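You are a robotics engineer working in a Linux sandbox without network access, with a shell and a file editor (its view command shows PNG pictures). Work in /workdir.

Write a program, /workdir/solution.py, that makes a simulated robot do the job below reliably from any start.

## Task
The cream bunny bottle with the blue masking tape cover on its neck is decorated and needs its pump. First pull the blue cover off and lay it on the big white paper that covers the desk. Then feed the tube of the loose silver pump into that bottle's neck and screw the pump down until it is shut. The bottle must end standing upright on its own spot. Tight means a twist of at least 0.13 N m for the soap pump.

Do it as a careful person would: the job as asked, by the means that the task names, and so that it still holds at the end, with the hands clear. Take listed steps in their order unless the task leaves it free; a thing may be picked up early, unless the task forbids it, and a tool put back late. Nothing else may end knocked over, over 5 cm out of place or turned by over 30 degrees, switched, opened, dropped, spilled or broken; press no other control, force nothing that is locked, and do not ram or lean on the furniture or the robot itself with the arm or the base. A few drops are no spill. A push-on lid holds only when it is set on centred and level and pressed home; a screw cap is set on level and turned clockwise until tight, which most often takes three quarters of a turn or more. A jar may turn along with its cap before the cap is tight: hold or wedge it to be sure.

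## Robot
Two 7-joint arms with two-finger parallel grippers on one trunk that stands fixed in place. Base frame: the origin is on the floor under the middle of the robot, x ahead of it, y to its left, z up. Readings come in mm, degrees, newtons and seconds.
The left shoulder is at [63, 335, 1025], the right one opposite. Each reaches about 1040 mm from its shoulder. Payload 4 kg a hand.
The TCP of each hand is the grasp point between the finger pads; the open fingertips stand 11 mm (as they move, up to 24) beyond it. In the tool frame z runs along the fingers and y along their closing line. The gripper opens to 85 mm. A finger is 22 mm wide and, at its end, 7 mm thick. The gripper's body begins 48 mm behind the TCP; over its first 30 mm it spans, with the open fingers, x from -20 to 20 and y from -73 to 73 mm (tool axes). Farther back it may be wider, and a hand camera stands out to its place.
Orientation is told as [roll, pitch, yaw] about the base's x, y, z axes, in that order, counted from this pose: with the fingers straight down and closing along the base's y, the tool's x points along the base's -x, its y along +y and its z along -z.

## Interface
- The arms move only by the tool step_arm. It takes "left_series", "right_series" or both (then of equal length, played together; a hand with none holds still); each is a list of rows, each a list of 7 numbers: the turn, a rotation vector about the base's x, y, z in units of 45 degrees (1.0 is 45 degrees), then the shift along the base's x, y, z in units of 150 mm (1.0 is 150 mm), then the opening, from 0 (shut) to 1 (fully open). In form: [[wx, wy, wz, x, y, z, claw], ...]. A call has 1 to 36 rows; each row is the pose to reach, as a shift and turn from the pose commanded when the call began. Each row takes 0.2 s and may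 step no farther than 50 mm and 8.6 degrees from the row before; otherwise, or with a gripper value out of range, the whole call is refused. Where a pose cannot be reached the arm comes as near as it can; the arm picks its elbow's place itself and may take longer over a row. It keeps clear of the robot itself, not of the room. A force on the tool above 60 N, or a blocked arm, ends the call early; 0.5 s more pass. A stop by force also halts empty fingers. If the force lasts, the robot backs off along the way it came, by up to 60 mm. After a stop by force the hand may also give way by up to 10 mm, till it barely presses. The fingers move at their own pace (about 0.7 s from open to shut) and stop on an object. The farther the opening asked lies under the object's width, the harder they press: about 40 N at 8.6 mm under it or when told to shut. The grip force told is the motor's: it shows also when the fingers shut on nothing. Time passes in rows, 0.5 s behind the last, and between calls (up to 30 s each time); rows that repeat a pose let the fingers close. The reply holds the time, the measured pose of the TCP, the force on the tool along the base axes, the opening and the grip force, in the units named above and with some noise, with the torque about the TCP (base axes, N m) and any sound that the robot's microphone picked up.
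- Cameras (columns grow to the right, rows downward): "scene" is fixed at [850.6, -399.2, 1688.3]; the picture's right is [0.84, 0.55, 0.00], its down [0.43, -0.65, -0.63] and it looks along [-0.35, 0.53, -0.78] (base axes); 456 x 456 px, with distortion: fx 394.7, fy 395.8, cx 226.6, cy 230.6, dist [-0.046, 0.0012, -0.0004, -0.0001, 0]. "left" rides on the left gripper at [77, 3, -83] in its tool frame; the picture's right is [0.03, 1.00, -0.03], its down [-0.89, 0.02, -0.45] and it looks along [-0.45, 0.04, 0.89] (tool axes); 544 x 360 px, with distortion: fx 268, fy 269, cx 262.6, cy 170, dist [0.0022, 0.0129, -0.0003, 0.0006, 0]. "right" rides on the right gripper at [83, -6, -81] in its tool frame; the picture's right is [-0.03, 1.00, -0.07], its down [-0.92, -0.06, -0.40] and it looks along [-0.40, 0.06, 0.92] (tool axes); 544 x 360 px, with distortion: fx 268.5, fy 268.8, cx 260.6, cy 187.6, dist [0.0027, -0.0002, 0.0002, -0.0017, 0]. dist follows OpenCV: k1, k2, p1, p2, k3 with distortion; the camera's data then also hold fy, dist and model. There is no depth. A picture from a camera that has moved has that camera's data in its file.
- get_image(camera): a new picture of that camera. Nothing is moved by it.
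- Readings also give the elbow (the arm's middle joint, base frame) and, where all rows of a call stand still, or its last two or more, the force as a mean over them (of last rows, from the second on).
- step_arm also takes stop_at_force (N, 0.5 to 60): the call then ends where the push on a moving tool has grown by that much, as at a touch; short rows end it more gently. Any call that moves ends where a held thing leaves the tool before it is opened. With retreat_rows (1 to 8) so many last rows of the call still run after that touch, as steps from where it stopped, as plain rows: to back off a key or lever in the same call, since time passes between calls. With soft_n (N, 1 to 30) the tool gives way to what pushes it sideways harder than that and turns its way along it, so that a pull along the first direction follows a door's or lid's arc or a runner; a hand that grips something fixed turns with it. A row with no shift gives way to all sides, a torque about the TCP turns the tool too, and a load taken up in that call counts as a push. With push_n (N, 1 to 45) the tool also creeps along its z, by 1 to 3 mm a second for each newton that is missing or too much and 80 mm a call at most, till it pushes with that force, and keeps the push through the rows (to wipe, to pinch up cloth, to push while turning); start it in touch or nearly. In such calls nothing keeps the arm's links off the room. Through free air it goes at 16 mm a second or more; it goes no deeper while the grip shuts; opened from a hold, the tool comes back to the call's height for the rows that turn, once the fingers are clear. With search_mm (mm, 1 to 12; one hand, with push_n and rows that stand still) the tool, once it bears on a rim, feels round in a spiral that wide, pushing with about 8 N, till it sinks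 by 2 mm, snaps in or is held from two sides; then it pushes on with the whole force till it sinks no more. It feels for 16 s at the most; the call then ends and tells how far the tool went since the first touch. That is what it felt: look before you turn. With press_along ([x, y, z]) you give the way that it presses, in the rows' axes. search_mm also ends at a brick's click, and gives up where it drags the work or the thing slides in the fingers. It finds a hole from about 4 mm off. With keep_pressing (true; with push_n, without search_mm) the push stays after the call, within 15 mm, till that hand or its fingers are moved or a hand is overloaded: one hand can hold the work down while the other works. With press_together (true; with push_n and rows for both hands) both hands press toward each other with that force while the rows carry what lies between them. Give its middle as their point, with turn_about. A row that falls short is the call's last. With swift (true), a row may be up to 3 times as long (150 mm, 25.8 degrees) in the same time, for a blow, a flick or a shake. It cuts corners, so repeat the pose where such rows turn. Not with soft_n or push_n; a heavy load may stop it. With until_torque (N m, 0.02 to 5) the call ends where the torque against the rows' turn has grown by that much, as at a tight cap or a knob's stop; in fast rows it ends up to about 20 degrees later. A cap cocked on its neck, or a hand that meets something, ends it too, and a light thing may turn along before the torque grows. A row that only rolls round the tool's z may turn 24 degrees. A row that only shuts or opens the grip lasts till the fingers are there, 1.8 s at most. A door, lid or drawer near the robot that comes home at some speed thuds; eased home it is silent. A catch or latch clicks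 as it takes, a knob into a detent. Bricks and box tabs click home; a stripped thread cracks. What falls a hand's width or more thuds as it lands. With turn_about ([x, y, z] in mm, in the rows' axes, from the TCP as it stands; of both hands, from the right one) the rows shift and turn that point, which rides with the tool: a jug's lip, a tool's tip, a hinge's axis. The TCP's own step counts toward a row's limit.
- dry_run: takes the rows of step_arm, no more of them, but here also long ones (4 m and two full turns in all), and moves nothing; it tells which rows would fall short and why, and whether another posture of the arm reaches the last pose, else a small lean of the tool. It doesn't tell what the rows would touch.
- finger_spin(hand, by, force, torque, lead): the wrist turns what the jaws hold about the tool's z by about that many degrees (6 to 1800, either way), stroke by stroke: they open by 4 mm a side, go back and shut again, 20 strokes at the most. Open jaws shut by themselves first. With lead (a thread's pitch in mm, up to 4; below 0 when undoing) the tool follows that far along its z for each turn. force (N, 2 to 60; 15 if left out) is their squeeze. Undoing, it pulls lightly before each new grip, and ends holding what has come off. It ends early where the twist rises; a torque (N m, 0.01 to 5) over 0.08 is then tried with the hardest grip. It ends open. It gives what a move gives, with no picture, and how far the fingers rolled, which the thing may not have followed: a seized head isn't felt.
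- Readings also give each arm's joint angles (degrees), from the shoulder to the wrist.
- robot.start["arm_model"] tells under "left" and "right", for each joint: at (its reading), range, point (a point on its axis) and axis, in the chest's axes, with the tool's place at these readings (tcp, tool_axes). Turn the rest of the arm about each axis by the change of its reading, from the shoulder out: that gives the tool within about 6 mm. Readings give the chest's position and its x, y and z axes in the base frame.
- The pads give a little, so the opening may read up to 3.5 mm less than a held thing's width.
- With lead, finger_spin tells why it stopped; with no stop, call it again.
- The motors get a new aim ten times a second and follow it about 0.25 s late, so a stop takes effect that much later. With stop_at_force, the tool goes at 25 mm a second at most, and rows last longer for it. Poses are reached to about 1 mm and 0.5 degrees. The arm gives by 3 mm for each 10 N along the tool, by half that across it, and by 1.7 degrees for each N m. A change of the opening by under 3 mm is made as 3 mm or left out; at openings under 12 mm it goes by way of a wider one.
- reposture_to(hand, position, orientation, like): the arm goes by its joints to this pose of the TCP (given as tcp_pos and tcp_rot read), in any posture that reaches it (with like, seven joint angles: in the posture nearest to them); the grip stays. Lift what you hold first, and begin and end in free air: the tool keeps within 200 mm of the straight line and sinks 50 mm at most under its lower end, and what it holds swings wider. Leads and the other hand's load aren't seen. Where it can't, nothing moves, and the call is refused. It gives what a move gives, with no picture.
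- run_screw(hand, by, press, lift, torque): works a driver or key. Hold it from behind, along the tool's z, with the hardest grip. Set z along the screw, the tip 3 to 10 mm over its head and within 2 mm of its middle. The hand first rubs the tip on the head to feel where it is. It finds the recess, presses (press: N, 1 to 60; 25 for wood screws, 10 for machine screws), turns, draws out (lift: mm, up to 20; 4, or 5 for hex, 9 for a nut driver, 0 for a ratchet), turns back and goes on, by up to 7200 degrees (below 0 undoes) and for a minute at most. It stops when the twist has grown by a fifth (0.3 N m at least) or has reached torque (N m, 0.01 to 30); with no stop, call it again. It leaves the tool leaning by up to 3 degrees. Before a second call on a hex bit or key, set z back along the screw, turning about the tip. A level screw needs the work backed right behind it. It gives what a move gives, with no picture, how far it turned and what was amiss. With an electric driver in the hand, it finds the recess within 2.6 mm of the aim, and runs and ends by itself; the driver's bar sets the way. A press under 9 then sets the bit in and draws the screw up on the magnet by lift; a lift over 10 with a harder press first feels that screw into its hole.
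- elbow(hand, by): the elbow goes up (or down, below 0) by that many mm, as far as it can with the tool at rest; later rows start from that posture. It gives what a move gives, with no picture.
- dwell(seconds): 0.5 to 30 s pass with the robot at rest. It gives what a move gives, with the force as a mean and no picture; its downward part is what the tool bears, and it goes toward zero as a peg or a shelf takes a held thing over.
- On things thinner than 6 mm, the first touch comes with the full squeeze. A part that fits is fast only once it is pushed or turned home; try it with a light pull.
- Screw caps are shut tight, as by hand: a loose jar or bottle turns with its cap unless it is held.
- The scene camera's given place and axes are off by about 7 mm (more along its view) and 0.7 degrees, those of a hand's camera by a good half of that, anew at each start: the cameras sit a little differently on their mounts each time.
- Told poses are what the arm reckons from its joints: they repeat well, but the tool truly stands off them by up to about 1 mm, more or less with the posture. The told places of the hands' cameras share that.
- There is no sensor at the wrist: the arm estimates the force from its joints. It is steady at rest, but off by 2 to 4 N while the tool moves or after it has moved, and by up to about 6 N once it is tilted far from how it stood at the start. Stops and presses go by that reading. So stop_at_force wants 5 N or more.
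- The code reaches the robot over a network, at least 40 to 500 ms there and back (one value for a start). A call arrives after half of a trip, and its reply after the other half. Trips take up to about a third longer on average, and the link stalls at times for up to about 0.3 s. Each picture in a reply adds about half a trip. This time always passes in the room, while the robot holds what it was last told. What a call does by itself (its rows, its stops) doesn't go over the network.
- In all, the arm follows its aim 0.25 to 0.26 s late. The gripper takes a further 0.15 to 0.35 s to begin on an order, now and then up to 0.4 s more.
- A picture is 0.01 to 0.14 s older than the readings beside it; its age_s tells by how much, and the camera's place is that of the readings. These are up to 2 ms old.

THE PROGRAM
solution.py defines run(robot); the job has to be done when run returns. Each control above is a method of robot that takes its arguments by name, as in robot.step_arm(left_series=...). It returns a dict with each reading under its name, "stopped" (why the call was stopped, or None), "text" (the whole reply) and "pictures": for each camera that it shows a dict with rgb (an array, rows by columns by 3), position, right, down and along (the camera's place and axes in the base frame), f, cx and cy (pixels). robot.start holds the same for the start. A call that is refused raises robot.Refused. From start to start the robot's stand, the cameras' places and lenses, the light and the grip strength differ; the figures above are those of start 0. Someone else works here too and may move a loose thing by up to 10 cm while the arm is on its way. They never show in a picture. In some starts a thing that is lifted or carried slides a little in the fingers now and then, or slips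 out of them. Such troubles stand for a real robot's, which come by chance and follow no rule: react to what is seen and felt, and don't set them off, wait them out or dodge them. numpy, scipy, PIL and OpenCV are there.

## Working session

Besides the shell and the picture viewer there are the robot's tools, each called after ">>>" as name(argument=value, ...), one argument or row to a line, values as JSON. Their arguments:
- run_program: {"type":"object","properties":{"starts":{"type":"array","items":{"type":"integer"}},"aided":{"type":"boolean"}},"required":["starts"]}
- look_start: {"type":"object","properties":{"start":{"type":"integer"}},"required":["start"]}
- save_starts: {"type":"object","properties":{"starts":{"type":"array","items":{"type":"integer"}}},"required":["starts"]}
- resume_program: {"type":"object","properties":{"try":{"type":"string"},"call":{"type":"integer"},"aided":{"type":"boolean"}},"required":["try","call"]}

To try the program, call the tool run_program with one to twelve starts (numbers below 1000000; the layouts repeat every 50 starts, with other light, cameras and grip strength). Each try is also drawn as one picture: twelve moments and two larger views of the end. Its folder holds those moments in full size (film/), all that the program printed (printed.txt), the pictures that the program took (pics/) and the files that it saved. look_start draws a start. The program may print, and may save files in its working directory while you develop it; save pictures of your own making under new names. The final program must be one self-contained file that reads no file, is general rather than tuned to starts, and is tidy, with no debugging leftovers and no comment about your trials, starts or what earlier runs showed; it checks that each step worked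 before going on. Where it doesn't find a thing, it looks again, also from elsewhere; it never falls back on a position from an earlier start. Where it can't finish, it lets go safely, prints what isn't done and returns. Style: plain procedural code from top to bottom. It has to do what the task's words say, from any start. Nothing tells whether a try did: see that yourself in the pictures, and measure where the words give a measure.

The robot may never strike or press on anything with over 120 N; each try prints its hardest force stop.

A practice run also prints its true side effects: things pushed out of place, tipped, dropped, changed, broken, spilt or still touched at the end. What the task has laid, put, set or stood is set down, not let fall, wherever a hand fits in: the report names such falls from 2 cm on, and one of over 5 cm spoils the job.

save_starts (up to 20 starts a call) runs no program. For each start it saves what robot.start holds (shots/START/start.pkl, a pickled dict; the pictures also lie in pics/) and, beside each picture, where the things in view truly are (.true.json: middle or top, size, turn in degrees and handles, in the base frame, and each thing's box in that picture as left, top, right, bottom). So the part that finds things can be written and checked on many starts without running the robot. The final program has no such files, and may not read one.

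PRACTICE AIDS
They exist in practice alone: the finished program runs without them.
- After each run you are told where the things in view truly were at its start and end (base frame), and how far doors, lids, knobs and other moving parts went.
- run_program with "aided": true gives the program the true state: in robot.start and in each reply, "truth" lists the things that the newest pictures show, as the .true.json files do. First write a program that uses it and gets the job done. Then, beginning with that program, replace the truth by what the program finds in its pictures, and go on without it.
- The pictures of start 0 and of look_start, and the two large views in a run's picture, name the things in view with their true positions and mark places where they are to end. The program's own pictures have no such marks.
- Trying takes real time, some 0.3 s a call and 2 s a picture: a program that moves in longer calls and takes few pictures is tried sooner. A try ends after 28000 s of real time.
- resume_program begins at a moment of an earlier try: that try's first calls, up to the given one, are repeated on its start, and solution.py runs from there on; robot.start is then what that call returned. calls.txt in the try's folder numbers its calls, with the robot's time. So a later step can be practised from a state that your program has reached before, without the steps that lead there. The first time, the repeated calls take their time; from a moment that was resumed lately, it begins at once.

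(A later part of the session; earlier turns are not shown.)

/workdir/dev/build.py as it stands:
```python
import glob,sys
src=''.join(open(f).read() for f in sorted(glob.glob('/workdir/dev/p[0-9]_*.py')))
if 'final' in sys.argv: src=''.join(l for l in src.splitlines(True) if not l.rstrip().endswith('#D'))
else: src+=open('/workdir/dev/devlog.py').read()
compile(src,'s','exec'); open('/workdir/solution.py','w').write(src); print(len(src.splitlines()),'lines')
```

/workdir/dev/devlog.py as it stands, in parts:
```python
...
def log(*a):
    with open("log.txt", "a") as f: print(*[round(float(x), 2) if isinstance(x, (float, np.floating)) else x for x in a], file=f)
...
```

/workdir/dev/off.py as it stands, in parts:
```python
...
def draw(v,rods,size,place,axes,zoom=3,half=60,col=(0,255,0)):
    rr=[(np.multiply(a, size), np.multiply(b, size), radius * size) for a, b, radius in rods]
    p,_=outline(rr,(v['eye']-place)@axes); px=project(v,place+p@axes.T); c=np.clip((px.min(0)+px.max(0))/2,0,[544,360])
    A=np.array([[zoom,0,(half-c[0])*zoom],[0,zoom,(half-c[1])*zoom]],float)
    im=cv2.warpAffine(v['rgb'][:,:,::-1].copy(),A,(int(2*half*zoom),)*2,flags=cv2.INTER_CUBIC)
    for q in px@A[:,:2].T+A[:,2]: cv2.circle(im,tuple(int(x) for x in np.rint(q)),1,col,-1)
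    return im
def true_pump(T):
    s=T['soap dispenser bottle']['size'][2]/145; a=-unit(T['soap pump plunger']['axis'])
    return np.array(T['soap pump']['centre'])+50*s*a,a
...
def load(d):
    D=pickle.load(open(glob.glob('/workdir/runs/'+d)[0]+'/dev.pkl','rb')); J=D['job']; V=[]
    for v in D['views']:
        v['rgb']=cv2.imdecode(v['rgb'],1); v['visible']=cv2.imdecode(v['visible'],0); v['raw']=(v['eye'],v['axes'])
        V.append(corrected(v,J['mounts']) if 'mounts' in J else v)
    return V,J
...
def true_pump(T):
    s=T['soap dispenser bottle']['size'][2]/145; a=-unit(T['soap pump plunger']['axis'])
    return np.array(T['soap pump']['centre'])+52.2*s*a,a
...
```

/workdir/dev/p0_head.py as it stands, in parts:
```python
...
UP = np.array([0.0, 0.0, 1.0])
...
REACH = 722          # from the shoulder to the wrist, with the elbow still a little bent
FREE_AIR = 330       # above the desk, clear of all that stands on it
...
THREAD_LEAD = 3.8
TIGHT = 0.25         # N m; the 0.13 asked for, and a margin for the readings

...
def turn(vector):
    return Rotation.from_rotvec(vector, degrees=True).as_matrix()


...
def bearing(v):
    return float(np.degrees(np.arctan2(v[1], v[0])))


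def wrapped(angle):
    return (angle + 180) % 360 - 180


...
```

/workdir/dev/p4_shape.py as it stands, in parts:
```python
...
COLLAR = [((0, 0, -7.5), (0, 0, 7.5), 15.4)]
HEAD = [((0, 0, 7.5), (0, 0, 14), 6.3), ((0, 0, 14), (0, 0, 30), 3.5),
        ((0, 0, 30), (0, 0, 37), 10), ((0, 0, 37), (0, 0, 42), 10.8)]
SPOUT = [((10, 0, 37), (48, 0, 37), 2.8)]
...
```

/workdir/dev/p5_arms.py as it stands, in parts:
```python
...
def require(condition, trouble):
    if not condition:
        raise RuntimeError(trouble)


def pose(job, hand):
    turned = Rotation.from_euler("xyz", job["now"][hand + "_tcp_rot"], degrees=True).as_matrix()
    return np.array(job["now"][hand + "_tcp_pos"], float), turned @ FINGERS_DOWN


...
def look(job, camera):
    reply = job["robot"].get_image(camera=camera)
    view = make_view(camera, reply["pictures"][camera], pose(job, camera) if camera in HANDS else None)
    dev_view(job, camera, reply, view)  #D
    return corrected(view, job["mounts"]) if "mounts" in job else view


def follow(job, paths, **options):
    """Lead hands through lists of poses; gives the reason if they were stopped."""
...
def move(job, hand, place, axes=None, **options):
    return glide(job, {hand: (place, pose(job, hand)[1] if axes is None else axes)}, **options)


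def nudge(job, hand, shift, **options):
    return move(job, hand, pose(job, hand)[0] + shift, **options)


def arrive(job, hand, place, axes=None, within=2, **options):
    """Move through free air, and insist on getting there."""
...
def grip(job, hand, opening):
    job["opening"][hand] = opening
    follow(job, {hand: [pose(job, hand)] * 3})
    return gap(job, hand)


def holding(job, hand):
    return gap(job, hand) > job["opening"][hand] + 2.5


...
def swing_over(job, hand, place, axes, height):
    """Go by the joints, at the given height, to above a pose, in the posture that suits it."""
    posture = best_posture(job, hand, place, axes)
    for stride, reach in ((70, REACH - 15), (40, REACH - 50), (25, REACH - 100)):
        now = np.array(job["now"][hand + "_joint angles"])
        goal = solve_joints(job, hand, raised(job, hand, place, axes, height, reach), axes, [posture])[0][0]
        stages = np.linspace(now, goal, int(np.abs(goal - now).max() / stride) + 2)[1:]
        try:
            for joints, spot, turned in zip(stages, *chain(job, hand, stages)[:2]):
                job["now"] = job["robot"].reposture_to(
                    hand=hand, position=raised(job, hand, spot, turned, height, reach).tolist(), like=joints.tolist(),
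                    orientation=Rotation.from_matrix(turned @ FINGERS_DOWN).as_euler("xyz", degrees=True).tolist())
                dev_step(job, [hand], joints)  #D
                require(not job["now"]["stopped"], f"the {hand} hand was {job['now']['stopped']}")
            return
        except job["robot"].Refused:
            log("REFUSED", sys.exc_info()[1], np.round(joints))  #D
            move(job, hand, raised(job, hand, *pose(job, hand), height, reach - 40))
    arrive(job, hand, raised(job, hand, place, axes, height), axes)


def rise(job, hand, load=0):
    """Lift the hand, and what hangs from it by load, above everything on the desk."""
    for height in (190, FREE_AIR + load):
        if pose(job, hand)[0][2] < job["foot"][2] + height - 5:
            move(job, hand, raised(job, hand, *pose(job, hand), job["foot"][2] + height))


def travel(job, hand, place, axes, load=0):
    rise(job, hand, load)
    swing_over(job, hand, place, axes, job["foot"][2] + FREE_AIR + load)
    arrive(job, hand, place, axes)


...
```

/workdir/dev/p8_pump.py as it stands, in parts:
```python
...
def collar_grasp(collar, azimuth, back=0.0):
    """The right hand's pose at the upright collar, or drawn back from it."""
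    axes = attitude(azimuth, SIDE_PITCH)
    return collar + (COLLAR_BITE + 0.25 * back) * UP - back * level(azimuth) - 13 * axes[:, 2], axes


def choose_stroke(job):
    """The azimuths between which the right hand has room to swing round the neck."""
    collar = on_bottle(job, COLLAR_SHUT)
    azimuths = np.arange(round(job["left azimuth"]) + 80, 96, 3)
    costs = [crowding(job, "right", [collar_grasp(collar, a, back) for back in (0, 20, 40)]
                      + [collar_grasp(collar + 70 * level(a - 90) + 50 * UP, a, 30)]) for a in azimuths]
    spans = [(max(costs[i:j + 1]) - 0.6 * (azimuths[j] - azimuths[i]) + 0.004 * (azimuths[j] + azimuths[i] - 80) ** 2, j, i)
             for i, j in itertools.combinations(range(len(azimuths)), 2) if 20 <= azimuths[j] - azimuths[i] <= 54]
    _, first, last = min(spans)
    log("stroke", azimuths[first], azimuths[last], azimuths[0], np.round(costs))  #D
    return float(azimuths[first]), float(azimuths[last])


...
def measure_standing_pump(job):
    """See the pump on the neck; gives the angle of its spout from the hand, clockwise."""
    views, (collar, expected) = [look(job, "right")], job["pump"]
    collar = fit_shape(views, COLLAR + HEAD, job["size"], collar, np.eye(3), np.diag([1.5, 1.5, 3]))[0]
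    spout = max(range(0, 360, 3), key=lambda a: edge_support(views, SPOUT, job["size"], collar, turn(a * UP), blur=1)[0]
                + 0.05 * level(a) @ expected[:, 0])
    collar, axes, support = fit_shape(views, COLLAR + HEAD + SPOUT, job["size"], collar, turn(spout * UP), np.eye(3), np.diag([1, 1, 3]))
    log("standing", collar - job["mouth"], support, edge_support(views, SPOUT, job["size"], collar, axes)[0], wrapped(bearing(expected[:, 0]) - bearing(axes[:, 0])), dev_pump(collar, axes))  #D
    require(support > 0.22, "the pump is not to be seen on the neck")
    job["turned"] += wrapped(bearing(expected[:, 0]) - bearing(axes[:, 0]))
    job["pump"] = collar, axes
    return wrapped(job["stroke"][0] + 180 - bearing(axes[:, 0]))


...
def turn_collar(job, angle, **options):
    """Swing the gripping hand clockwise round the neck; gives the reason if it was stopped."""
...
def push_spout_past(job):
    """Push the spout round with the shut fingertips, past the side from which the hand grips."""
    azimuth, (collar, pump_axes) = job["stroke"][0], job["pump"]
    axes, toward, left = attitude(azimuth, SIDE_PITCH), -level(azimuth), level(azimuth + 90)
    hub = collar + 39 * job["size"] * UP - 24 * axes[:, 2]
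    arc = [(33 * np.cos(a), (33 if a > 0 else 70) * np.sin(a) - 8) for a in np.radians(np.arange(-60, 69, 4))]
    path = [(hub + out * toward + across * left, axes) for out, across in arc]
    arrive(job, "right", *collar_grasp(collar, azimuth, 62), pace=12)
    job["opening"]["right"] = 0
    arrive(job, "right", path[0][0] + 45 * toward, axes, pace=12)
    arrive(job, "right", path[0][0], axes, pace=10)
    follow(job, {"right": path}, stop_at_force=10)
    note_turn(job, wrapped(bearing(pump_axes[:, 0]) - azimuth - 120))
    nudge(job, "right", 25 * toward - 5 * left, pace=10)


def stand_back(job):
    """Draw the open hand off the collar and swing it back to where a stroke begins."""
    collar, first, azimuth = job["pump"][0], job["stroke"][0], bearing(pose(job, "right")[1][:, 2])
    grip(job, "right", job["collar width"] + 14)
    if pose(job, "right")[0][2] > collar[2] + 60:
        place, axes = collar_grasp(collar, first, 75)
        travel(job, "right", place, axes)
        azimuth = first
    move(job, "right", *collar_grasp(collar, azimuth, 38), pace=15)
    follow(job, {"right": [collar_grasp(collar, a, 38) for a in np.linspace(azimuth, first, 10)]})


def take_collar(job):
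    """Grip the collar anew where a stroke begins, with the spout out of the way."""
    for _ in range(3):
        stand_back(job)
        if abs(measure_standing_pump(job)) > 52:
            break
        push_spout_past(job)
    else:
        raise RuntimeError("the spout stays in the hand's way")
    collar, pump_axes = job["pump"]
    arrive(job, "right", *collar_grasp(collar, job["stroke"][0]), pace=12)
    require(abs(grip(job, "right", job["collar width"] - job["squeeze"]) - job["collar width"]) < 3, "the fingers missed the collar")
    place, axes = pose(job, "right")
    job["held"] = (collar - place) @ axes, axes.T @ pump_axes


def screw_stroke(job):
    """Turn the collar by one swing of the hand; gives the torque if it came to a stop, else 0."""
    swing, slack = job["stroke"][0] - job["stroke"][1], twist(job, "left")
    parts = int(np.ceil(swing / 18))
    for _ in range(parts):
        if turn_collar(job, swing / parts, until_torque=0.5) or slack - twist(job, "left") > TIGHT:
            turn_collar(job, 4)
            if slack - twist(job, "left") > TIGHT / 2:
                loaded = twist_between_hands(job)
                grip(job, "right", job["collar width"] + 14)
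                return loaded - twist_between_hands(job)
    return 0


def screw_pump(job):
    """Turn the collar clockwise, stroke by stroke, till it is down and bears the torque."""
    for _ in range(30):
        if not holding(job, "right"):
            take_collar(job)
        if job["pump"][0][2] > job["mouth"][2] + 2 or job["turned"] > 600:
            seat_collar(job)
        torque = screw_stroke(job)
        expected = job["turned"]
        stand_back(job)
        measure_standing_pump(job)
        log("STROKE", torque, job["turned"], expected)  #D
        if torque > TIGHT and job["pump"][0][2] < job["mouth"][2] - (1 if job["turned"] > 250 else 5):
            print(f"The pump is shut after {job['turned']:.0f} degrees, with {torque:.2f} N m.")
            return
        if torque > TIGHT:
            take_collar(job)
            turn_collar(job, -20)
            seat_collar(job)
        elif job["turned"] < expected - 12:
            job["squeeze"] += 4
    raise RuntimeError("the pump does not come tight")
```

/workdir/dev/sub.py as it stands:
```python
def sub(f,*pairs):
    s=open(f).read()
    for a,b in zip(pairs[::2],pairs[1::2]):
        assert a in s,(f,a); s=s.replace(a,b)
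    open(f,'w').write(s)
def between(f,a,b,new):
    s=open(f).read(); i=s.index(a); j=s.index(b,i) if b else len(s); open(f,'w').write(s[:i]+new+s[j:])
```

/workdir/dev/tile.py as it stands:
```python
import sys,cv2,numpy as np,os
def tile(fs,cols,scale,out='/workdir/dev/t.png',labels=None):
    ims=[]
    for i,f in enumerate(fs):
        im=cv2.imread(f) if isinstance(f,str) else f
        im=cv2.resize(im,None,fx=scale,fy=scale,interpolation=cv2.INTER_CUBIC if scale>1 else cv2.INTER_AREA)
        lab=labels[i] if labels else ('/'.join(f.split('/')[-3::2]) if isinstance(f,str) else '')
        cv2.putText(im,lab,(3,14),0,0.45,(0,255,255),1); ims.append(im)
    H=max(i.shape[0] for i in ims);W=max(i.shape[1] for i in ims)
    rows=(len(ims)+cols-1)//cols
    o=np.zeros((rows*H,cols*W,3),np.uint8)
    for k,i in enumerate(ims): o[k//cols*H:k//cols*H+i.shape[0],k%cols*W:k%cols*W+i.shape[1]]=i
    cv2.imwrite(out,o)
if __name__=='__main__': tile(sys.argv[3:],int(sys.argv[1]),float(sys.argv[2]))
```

```bash
cd /workdir; cat > dev/brief.sh <<'E'
#!/bin/bash
for d in "$@"; do echo "== $d"; grep -E "^(survey|left|cover \(|spot|stroke|mouth|pick|held |tube|depth|STROKE|TROUBLE|REFUSED|search|lost|end)|! (heard: [^p]|stopped.*(blocked|left the))" $d/log.txt | grep -v "held before" | sed -e 's/np.float64//g' -e 's/ pl -0.0//' -e 's/  */ /g' | cut -c1-175; done
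E
chmod +x dev/brief.sh; dev/brief.sh runs/018_start40; grep -v view runs/018_start40/log.txt | sed -n '/^depth/,$p' | cut -c1-200 | head -60
```

```text
== runs/018_start40
survey [785.93 72.61 795.6 ] 1.06 [-144.18 -194.65 16.29] | err [-0.07 0.61 1.5 ] tilt 0 | err [-1.49 1.63 1.78] axis err [-0. 0.14 0. ] yaw -93.0 tilt 89 h 15.1 btilt 0 byaw 
left 60.86
cover ((-11.4), (37.0), 45)
spot 10.5 [-28. -96. 10.65] 30
stroke 76 28 -8 [ 56. 57. 53. 49. 52. 54. 57. 55. 51. 44. 30. 17. 6. 0. 0. 0. 0. 0. 0. 5. 10. 11. 11. 11. 9. 4. 0. 0. 0. 437. 971. 1507. 2041. 2573. 3102.]
mouth [-0.76 -1.59 -0.05] 0.68 | err [0.17 1.02 0.44] tilt 0
pick 0.0
held [-3.09 -0. 14.37] [-2.81 0.13 15.54] [0.57 0.57 0.56] | err [ 0.29 -0.1 3.54] axis err [ 0.42 -0.2 0. ] yaw 89.0 tilt 0 h 290.7 btilt 0 byaw -94.0
held [-2.81 0.13 15.54] [-2.96 0.51 15.72] [0.54 0.54 0.54] | err [ 0.68 -0.36 2.57] axis err [ 0.51 -0.14 0. ] yaw 89.0 tilt 0 h 287.0 btilt 0 byaw -94.0
held [-2.96 0.51 15.72] [-3.1 0.59 15.6 ] [0.51 0.51 0.51] | err [0.14 0.24 2.56] axis err [ 0.19 0.01 -0. ] yaw 89.0 tilt 1 h 234.6 btilt 0 byaw -94.0
tube off 0.42
held [-3.1 0.59 15.6 ] [-4.07 0.38 16.01] [0.34 0.34 0.34] | err [0.44 0.29 1.93] axis err [0.65 1.07 0. ] yaw 89.0 tilt 1 h 180.4 btilt 0 byaw -94.0
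depth [0.35 0.11 7.09]
depth [ 0.5 -1.12 -2.21] | err [ 0.7 -0.18 1.79] axis err [ 0.49 0.07 -0. ] yaw 88.0 tilt 0 h 142.0 btilt 0 byaw -94.0
STROKE 0 49.04 47.79
STROKE 0 79.68 97.13
 ! stopped in row 3 (right hand): the arm was blocked; the commanded pose is now the measured one
TROUBLE the right hand was stopped in row 3 (right hand): the arm was blocked; the commanded pose is now the measured one
TROUBLE the pump is not to be seen on the neck
end 354.4 505.0
depth [0.35 0.11 7.09]
    r 243.9 [ -4.13 -16.01 161.1 ] az 75.0 pt 19.2 F [-1.4, -0.1, 0.5] M -0.01 gap 34.0 q [  5  65 -12  54 -73  55 111] 
      ! the right tool went since the first touch: [0.2, -1.4, -9.5]
      ! stopped in row 3 (right hand): it sank and bears again, or is held from two sides; the commanded pose is now the measured one
depth [ 0.5  -1.12 -2.21] | err [ 0.7  -0.18  1.79] axis err [ 0.49  0.07 -0.  ] yaw 88.0 tilt 0 h 142.0 pl -0.0 btilt 0 byaw -94.0
    r 247.2 [ -7.83 -14.81 160.6 ] az 59.3 pt 19.2 F [-1.2, 0.0, -0.2] M 0.2 gap 34.0 q [  3  58 -20  75 -96  33 132] 
turned 15.69 0.06 0.18 [1.0, -1.2, -4.0] 49.1
    r 250.1 [-11.03 -12.71 160.3 ] az 43.2 pt 19.2 F [-0.7, 1.3, -3.0] M 0.15 gap 34.0 q [  17   51   -6   87 -141   32  158] 
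turned 31.79 0.25 0.13 [-0.5, -1.8, -4.9] 48.5
    r 253.0 [-13.13  -9.41 160.  ] az 27.2 pt 19.3 F [0.1, 2.2, -4.1] M 0.1 gap 34.0 q [  46   52   27   91 -168   32  149] 
turned 47.79 0.04 0.07 [0.6, -1.9, -2.4] 48.4
    r 254.7 [-13.23  -9.41 160.7 ] az 27.2 pt 19.3 F [-0.5, 1.4, -1.9] M 0.07 gap 48.8 q [  46   52   27   91 -168   32  149] 
    r 256.0 [-44.73 -25.41 168.2 ] az 27.2 pt 19.9 F [0.5, -0.6, -0.5] M 0.38 gap 48.8 q [  51   49   34   99 -166   35  145] 
    r 258.7 [-12.83 -51.51 167.5 ] az 76.0 pt 20.1 F [0.4, 0.8, -0.2] M 0.24 gap 48.8 q [ 16  63  24  58 -99  75 113] 
standing [ 0.42 -1.11 -1.94] 0.55 0.81 1.25 | err [ 0.59 -0.09  3.2 ] axis err [ 0.52  0.2  -0.  ] yaw 41.0 tilt 0 h 141.1 pl -0.0 btilt 0 byaw -94.0
STROKE 0 49.04 47.79
    r 260.8 [-12.83 -51.31 168.  ] az 75.7 pt 19.9 F [0.4, 0.7, -0.3] M 0.25 gap 48.8 q [ 16  63  24  58 -99  75 113] 
    r 261.7 [-11.83 -52.31 169.7 ] az 76.1 pt 20.0 F [1.0, -0.1, 0.5] M 0.39 gap 48.8 q [ 16  63  24  57 -98  75 113] 
    r 264.4 [-12.83 -50.91 169.2 ] az 76.2 pt 20.0 F [0.7, 0.1, -0.4] M 0.31 gap 48.8 q [ 16  63  24  58 -98  75 114] 
standing [ 0.45 -0.68 -2.7 ] 0.55 0.81 0.09 | err [0.62 0.33 2.44] axis err [ 0.41  0.41 -0.  ] yaw 41.0 tilt 0 h 141.1 pl -0.0 btilt 0 byaw -94.0
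    r 266.6 [ -2.83 -13.81 159.2 ] az 76.0 pt 19.9 F [-0.1, -1.3, 0.0] M 0.23 gap 48.8 q [ 18  66  23  53 -99  71 110] 
    r 268.9 [ -3.23 -14.21 159.6 ] az 76.0 pt 19.9 F [-1.1, -0.7, -0.1] M 0.22 gap 34.0 q [ 18  66  23  53 -99  72 110] 
    r 271.8 [ -6.83 -13.21 159.2 ] az 60.0 pt 20.0 F [-1.3, -0.5, -1.5] M 0.15 gap 34.0 q [  25   57   22   75 -113   57  122] 
turned 65.12 -0.17 0.14 [3.3, -0.6, -2.0] 29.3
    r 274.7 [ -9.13 -11.11 158.9 ] az 44.1 pt 20.0 F [-2.5, -0.1, -1.3] M 0.14 gap 34.0 q [  34   52   24   86 -135   43  132] 
turned 81.0 0.03 0.12 [3.2, -1.1, -0.5] 29.0
    r 277.6 [-11.43  -8.01 158.7 ] az 28.0 pt 20.2 F [-1.7, -1.7, -1.0] M 0.39 gap 34.0 q [  49   53   33   90 -162   32  140] 
turned 97.13 0.08 0.4 [2.2, 0.3, -2.3] 29.3
    r 279.4 [-11.43  -7.91 158.8 ] az 28.0 pt 20.2 F [-0.5, -0.4, -1.7] M 0.34 gap 47.6 q [  49   53   33   90 -162   32  140] 
    r 280.6 [-43.93 -24.71 168.4 ] az 27.9 pt 19.7 F [-1.5, -0.4, -2.0] M 0.11 gap 47.6 q [  52   50   36   99 -163   36  142] 
    r 283.4 [-12.43 -52.11 167.5 ] az 76.0 pt 20.4 F [0.4, 0.0, -1.1] M 0.27 gap 47.6 q [ 16  63  25  57 -99  75 113] 
standing [ 0.62 -0.71 -3.16] 0.5 0.67 -17.45 | err [0.79 0.31 1.98] axis err [ 0.38  0.7  -0.01] yaw 9.0 tilt 0 h 141.1 pl -0.0 btilt 0 byaw -94.0
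STROKE 0 79.68 97.13
    r 285.4 [-12.43 -51.81 167.7 ] az 75.9 pt 20.3 F [0.2, 0.0, -1.1] M 0.28 gap 47.6 q [ 16  63  24  58 -99  75 113] 
    r 286.3 [-12.13 -51.01 167.8 ] az 75.9 pt 19.8 F [0.3, -0.7, -1.2] M 0.31 gap 47.6 q [ 16  63  24  58 -99  75 113] 
    r 289.0 [-12.13 -51.21 168.3 ] az 76.2 pt 20.2 F [0.7, -1.0, -2.2] M 0.37 gap 47.6 q [ 16  63  24  57 -99  75 113] 
standing [ 0.74 -0.57 -3.2 ] 0.5 0.67 -0.15 | err [0.91 0.45 1.95] axis err [ 0.17  0.69 -0.  ] yaw 9.0 tilt 0 h 141.1 pl -0.0 btilt 0 byaw -94.0
    r 291.2 [-18.33 -74.31 174.7 ] az 76.2 pt 20.2 F [0.0, 1.0, -0.8] M 0.25 gap 47.6 q [ 14  62  24  60 -98  77 115] 
    r 293.3 [ 39.47 -94.61 177.1 ] az 77.7 pt 20.5 F [-11.2, 3.8, -4.6] M 0.4 gap 8.0 q [  8  72  25  33 -95  80  98] 
    r 295.1 [ 44.37 -96.91 175.5 ] az 76.7 pt 20.5 F [-1.0, 2.8, 1.3] M -0.02 gap 8.0 q [  8  72  23  34 -94  78  98] 
      ! stops so far: 1
      ! stopped in row 3 (right hand): the arm was blocked; the commanded pose is now the measured one
TROUBLE the right hand was stopped in row 3 (right hand): the arm was blocked; the commanded pose is now the measured one
    r 297.5 [ 43.67 -97.61 175.9 ] az 76.7 pt 20.3 F [-0.6, 2.4, 0.5] M 0.06 gap 55.5 q [  7  72  23  34 -94  78  98] 
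      ! stops so far: 1
    r 299.0 [  34.27 -138.31  191.9 ] az 76.7 pt 20.3 F [1.5, 2.4, -0.2] M 0.39 gap 55.5 q [  5  69  23  38 -93  82 101] 
      ! stops so far: 1
    r 300.5 [  34.07 -138.61  329.2 ] az 76.7 pt 20.6 F [1.6, -1.1, 1.7] M 0.37 gap 55.5 q [  2  65  24  20 -91  86  80] 
      ! stops so far: 1
    r 302.2 [  34.77 -138.41  329.5 ] az 76.8 pt 20.4 F [2.5, -1.3, 2.5] M 0.51 gap 48.8 q [  2  65  24  20 -91  86  79] 
      ! stops so far: 1
    r 304.5 [-21.13 -86.31 330.4 ] az 76.0 pt 20.2 F [1.5, 0.7, 1.7] M 0.38 gap 48.8 q [  3  51  -1  50 -72  70  94] [  3  51   0  50 -72  71  95]
      ! stops so far: 1
    r 306.1 [-21.23 -86.91 177.1 ] az 76.1 pt 19.8 F [0.6, 1.7, -0.3] M 0.3 gap 48.8 q [  1  60  -4  60 -77  64 115] 
      ! stops so far: 1
    r 307.4 [-11.23 -52.41 170.4 ] az 76.0 pt 19.7 F [-1.2, -2.5, 3.7] M 0.14 gap 48.8 q [  4  62  -5  57 -77  61 113] 
      ! stops so far: 1
    r 310.2 [-11.33 -51.51 170.6 ] az 75.6 pt 19.8 F [-1.4, -2.3, 4.9] M 0.01 gap 48.8 q [  4  62  -5  57 -77  61 113] 
      ! stops so far: 1
standing [-2.62  3.64 -4.55] 0.11 0.22 -94.89 | err [-14.34  25.99  -2.64] axis err [-3.77  9.1   0.78] yaw 45.0 tilt 9 h 147.8 pl -0.0 btilt 9 byaw -92.0
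```

View /workdir/runs/018_start40/film.png

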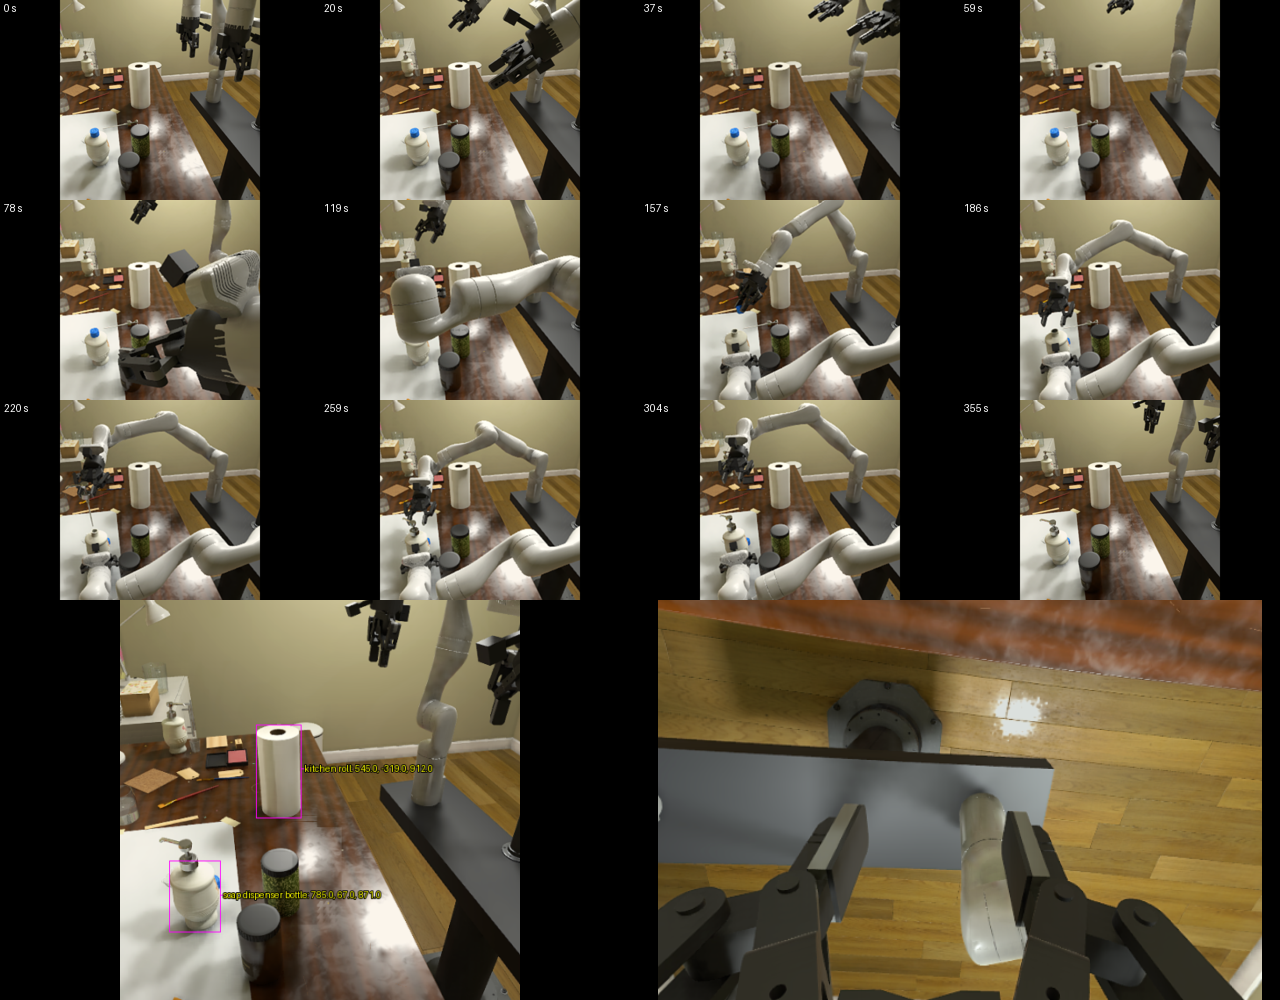

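```bash
cd /workdir; for n in 0 14 10 49 33 24 28; do dev/brief.sh runs/018_start$n | grep -E "^(==|left|stroke|mouth|tube|depth|STROKE|TROU|REFU| !)" | cut -c1-120 | awk '/^STROKE/{printf "%s/%s/%s ", $2,$3,$4; next}{print}'; echo; grep standing runs/018_start$n/log.txt | tail -1 | sed 's/  */ /g'; done
```

```text
== runs/018_start0
left 0.08
stroke 65 14 2 [ 14. 11. 8. 3. 0. 0. 0. 0. 0. 0. 0. 0. 0. 0. 0. 0. 0. 0. 0. 0. 0. 0. 331. 845. 1366. 1894. 2426. 2960. 3
mouth [ 0.87 -2.76 -0.68] 0.69 | err [ 0.99 -1.4 -0.07] tilt 0
REFUSED it found no way there; nothing moved [ 16. 46. -4. 26. -26. 79. 118.]
tube off 0.6
depth [0.31 0.39 7.37]
depth [-0.73 1.04 -1.85] | err [ 0.18 -1.26 1.28] axis err [ 0.16 -0.14 -0. ] yaw 78.0 tilt 0 h 141.9 btilt 0 byaw -87.0
0/53.08/51.06 0/220.37/220.8 0/271.38/271.01 -0.05/291.47/292.28 0/343.86/342.2 0.38/360.33/380.62 
standing [-0.78 1.38 -5.61] 0.56 0.75 0.12 | err [ 0.21 -1.03 1.73] axis err [ 0.13 0.6 -0. ] yaw 78.0 tilt 0 h 138.3 pl -0.0 btilt 0 byaw -87.0
== runs/018_start14
left 5.6
stroke 73 49 16 [ 511. 422. 319. 232. 157. 104. 88. 63. 41. 23. 9. 1. 0. 0. 0. 0. 0. 0. 0. 0. 165. 699. 1235. 1770. 2303
mouth [ 1.35 -0.29 -0.11] 0.69 | err [ 0.28 0.91 -0.71] tilt 0
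tube off 0.5
depth [0.81 0.36 5.63]
depth [-0.1 -0.25 -3.43] | err [ 0.19 0.67 -0.56] axis err [-0.01 -0.2 -0. ] yaw 87.0 tilt 0 h 143.0 btilt 0 byaw -88.0
0/24.41/23.92 0/49.36/48.36 0/72.81/73.08 0/193.38/192.65 0/219.68/216.88 0/248.94/246.78 0/271.09/272.82 0/295.55/295.15 0/318.56/319.25 0/343.66/342.6 0.58/363.86/365.31 
standing [-0.88 -1.08 -5.47] 0.56 0.72 -0.11 | err [ 0.41 -0.17 1.27] axis err [-0.17 0.89 -0.01] yaw 86.0 tilt 0 h 137.7 pl -0.0 btilt 0 byaw -89.0
== runs/018_start10
left 34.92
stroke 68 14 -22 [ 47. 28. 13. 4. 2. 1. 0. 0. 0. 0. 0. 0. 0. 0. 0. 0. 0. 0. 0. 0. 0. 0. 0. 0. 0. 0. 0. 0. 0. 0. 0. 0. 0.
mouth [-0.81 -0.65 -1.04] 0.71 | err [ 0.45 0.71 -1.31] tilt 0
tube off 0.66
depth [-0.54 0.58 7.57]
depth [-0.58 0.38 -1.38] | err [-0.17 0.12 0.77] axis err [ 0.36 -0.37 -0. ] yaw 80.0 tilt 0 h 141.6 btilt 0 byaw -89.0
0/56.05/53.81 0/225.43/224.95 0/279.29/279.56 0/332.53/334.06 0.54/361.45/363.17 
standing [-0.57 0.74 -5.29] 0.6 0.81 0.31 | err [0.87 0.45 0.96] axis err [ 0.12 0.81 -0.01] yaw 79.0 tilt 0 h 137.9 pl -0.0 btilt 0 byaw -90.0
== runs/018_start49
left 15.11
stroke 68 14 8 [ 0. 0. 0. 0. 0. 0. 0. 0. 0. 0. 0. 0. 0. 0. 0. 0. 0. 0. 0. 0. 0. 0. 0. 0. 15. 550. 1085. 1617. 2146. 2670
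mouth [ 0.92 -1.43 -0.13] 0.71 | err [ 0.28 0.47 -0.68] tilt 1
tube off 1.14
depth [0.75 0.36 8.51]
depth [-0.34 -0.12 -0.67] | err [-0.05 -0.64 2.28] axis err [ 0.24 0.3 -0. ] yaw 72.0 tilt 0 h 142.3 btilt 0 byaw -94.0
0.0/58.98/57.79 0/212.64/212.13 0/265.9/266.64 0/319.44/320.4 0.02/341.44/340.8 1.11/361.54/365.61 
standing [-0.41 0.9 -4.85] 0.59 0.89 0.35 | err [ 0.87 -0.62 1.08] axis err [ 0.06 0.75 -0. ] yaw 70.0 tilt 0 h 139.2 pl -0.0 btilt 0 byaw -96.0
== runs/018_start33
left 5.12
stroke 67 34 16 [ 318. 226. 152. 90. 41. 10. 0. 0. 0. 0. 0. 0. 0. 0. 0. 0. 0. 0. 87. 614. 1145. 1679. 2215. 2749. 3282. 
mouth [ 1.46 -1.69 -1.05] 0.67 | err [ 0.33 0.61 -1.48] tilt 0
tube off 0.68
depth [0.55 0.3 6.4 ]
depth [-0.32 -0.56 -2.96] | err [ 0.02 0.06 -0.73] axis err [ 0.17 0.2 -0. ] yaw 81.0 tilt 0 h 141.3 btilt 0 byaw -90.0
0/33.92/32.79 0/66.82/67.05 0/203.92/201.44 0/239.28/236.75 0/271.61/272.42 0/304.03/304.72 0/337.82/336.72 0.51/360.57/364.91 
standing [-1.19 -0.25 -5.19] 0.54 0.7 0.64 | err [0.14 0.36 0.93] axis err [ 0.11 0.68 -0. ] yaw 80.0 tilt 0 h 137.1 pl -0.0 btilt 0 byaw -91.0
== runs/018_start24
left 2.0
stroke 67 13 10 [ 0. 0. 0. 0. 0. 0. 0. 0. 0. 0. 0. 0. 0. 0. 0. 0. 0. 0. 0. 0. 336. 870. 1406. 1940. 2474. 3004. 3529. 40
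mouth [ 0.19 1.04 -2.5 ] 0.68 | err [-0.59 1.87 -2.74] tilt 0
tube off 0.62
depth [0.47 0.85 7.97]
depth [-1.2 3.66 -0.39] | err [-1.24 0.87 -1.63] axis err [ 0.08 -1.48 0.03] yaw 79.0 tilt 2 h 144.0 btilt 2 byaw -96.0
-0.0/59.82/58.02 0/223.22/220.38 0/276.27/276.92 0/329.21/330.48 0.84/361.61/363.94 
standing [-1.42 0.54 -4.16] 0.56 0.87 0.88 | err [-1.01 0.41 -0.44] axis err [ 0.03 0.64 -0. ] yaw 78.0 tilt 0 h 137.7 pl -0.0 btilt 0 byaw -98.0
== runs/018_start28
left 0.0
stroke 78 33 0 [ 78. 83. 89. 91. 86. 83. 73. 57. 40. 23. 10. 2. 0. 0. 0. 0. 0. 0. 0. 0. 0. 0. 0. 0. 0. 0. 0. 441. 973. 1
mouth [ 1.19 -2.27 -0.73] 0.68 | err [ 0.57 -0.62 -1.67] tilt 0
REFUSED it found no way there; nothing moved [ 21. 43. -1. 31. -29. 82. 118.]
tube off 1.58
depth [0.14 1.06 7.98]
depth [-0.88 -0.35 -1.3 ] | err [-0.41 -2.02 0.56] axis err [ 0.36 0.21 -0. ] yaw 91.0 tilt 0 h 142.6 btilt 0 byaw -88.0
0/46.71/44.68 0/81.07/95.71 0/216.65/215.31 0/261.51/261.83 0/305.44/306.09 -0.09/356.79/354.43 0.62/361.64/365.58 
standing [-1.4 -1.09 -4.83] 0.61 0.81 2.36 | err [ 0.17 -2.71 2.19] axis err [ 0.14 0.88 -0.01] yaw 90.0 tilt 0 h 138.1 pl -0.0 btilt 0 byaw -89.0
```

```bash
cd /workdir/dev; cat > b4.py <<'E'
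exec(open('off.py').read())
ims=[]
for st in sys.argv[1:]:
    V,J=load(st); W=[v for v in V if v['where']=='measure_standing_pump']
    for v in W[::2][:6]:
        c,a=true_pump(v['truth']); s=v['truth']['soap dispenser bottle']['size'][2]/145
        sp=np.array(v['truth']['soap pump plunger']['centre'])-c
        ims.append(draw(v,COLLAR+HEAD+SPOUT,s,c,turn((v['truth']['soap pump']['yaw']-90)*UP) if 0 else turn(bearing(sp)*UP),zoom=1.1,half=140))
tile(ims,6,1)
E
python3 b4.py 018_start40 018_start14 018_start28
```

```text
(no output)
```

View /workdir/dev/t.png

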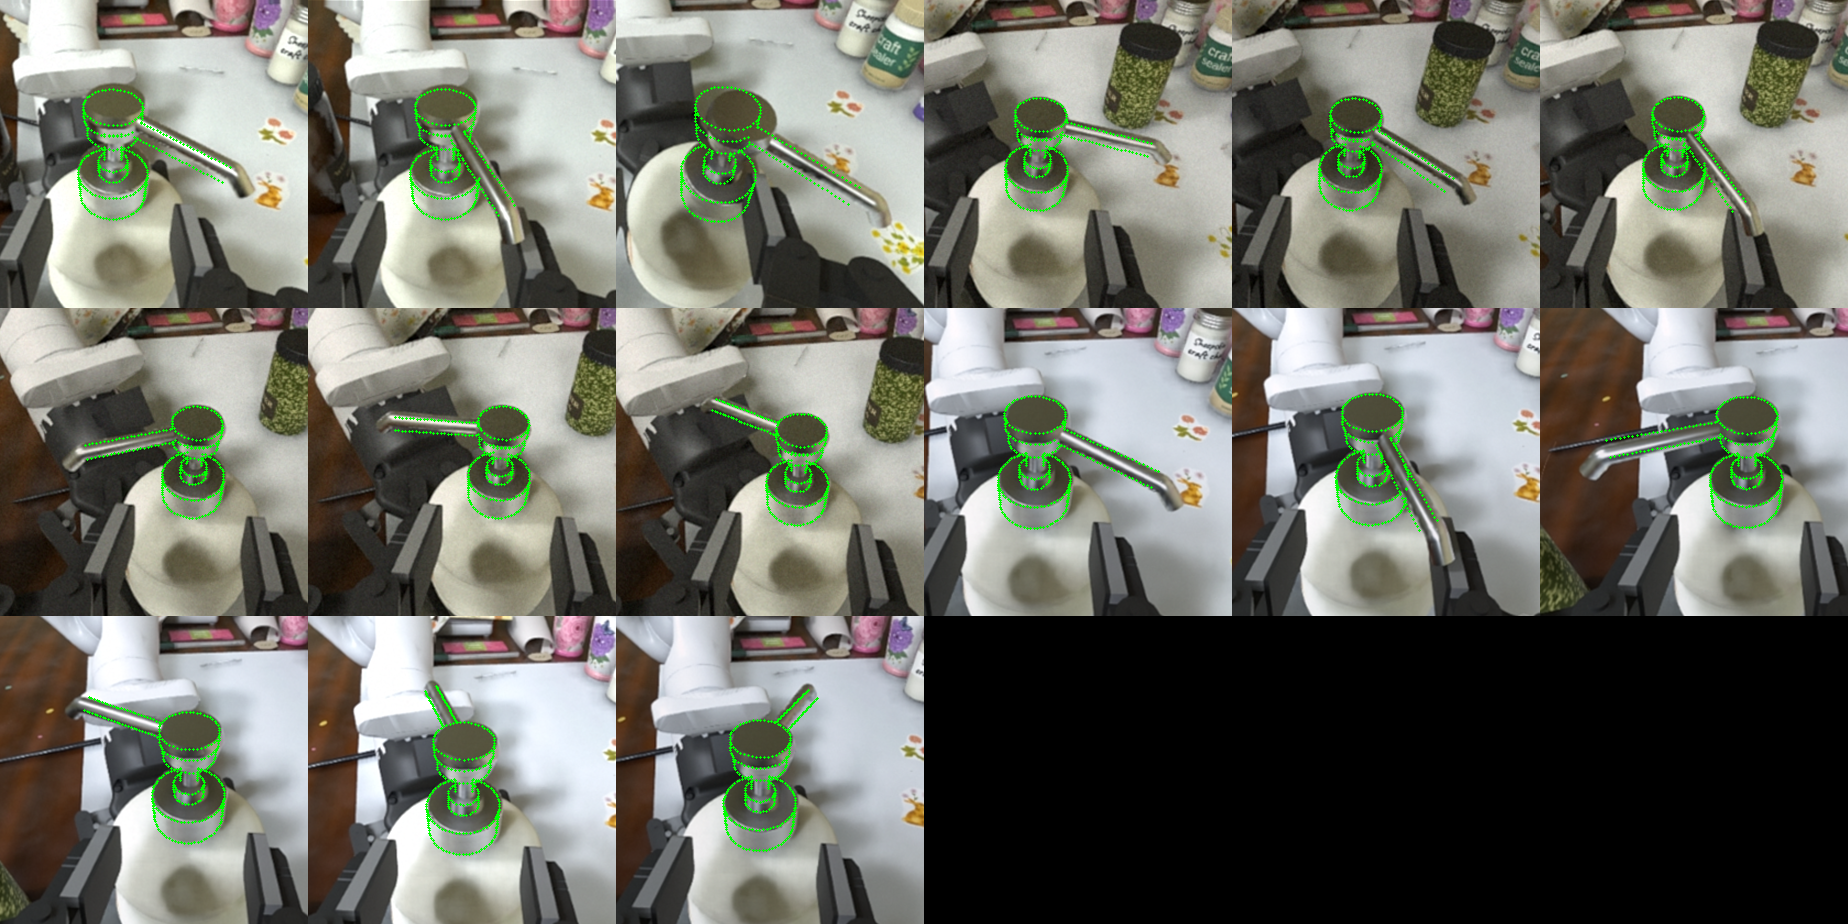

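```bash
cd /workdir/dev && python3 - <<'E'
from sub import *
sub('p0_head.py','TIGHT = 0.25         #','SPOUT_REACH = 57     # from the pump\'s axis\nTIGHT = 0.3          #')
sub('p5_arms.py','''    for height in (190, FREE_AIR + load):
''','''    for height, reach in ((190, REACH), (FREE_AIR + load, REACH - 30)):
''','job["foot"][2] + height))','job["foot"][2] + height, reach))','((70, REACH - 15), (40, REACH - 50)','((70, REACH - 25), (40, REACH - 60)')
sub('p8_pump.py','for back in (0, 20, 40)]','for back in (0, 25, 50, 70)]',
'''    arrive(job, "right", *collar_grasp(collar, azimuth, 62), pace=12)
    job["opening"]["right"] = 0
    arrive(job, "right", path[0][0] + 45 * toward, axes, pace=12)
''','''    arrive(job, "right", path[0][0] + 55 * toward, axes, pace=15)
    grip(job, "right", 0)
''','> TIGHT:\n            turn_collar(job, 4)','> TIGHT:\n            turn_collar(job, 4)')
between('p8_pump.py','def stand_back','    collar, pump_axes = job["pump"]\n    arrive','''def stand_back(job):
    """Draw the open hand clear of the spout, swing it back to where a stroke begins, and look."""
    collar, first, azimuth = job["pump"][0], job["stroke"][0], bearing(pose(job, "right")[1][:, 2])
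    back = SPOUT_REACH * job["size"] + 10
    grip(job, "right", job["collar width"] + 14)
    if pose(job, "right")[0][2] > collar[2] + 80:
        travel(job, "right", *collar_grasp(collar, first, back + 10))
        azimuth = first
    move(job, "right", *collar_grasp(collar, azimuth, back), pace=15)
    follow(job, {"right": [collar_grasp(collar, a, back) for a in np.linspace(azimuth, first, 10)]})
    measure_standing_pump(job)


def spout_side(job):
    """How far the spout is past the side from which a stroke begins, clockwise."""
    return wrapped(job["stroke"][0] + 180 - bearing(job["pump"][1][:, 0]))


def take_collar(job):
    """Grip the collar anew where a stroke begins, with the spout out of the way."""
    for _ in range(3):
        if abs(spout_side(job)) < 52:
            push_spout_past(job)
            stand_back(job)
    require(abs(spout_side(job)) >= 52, "the spout stays in the hand's way")
''')
sub('p8_pump.py','''    """See the pump on the neck; gives the angle of its spout from the hand, clockwise."""''','''    """See how high the pump stands on the neck and where its spout points."""''',
'''    return wrapped(job["stroke"][0] + 180 - bearing(axes[:, 0]))
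''','','''        stand_back(job)
        measure_standing_pump(job)
''','''        stand_back(job)
''','''    for _ in range(30):
        if not holding''','''    if not holding(job, "right"):
        stand_back(job)
    for _ in range(30):
        if not holding''','nudge(job, "right", 25 * toward - 5 * left, pace=10)','nudge(job, "right", 50 * toward - 5 * left, pace=12)')
E
python3 build.py
```

```text
1284 lines
```

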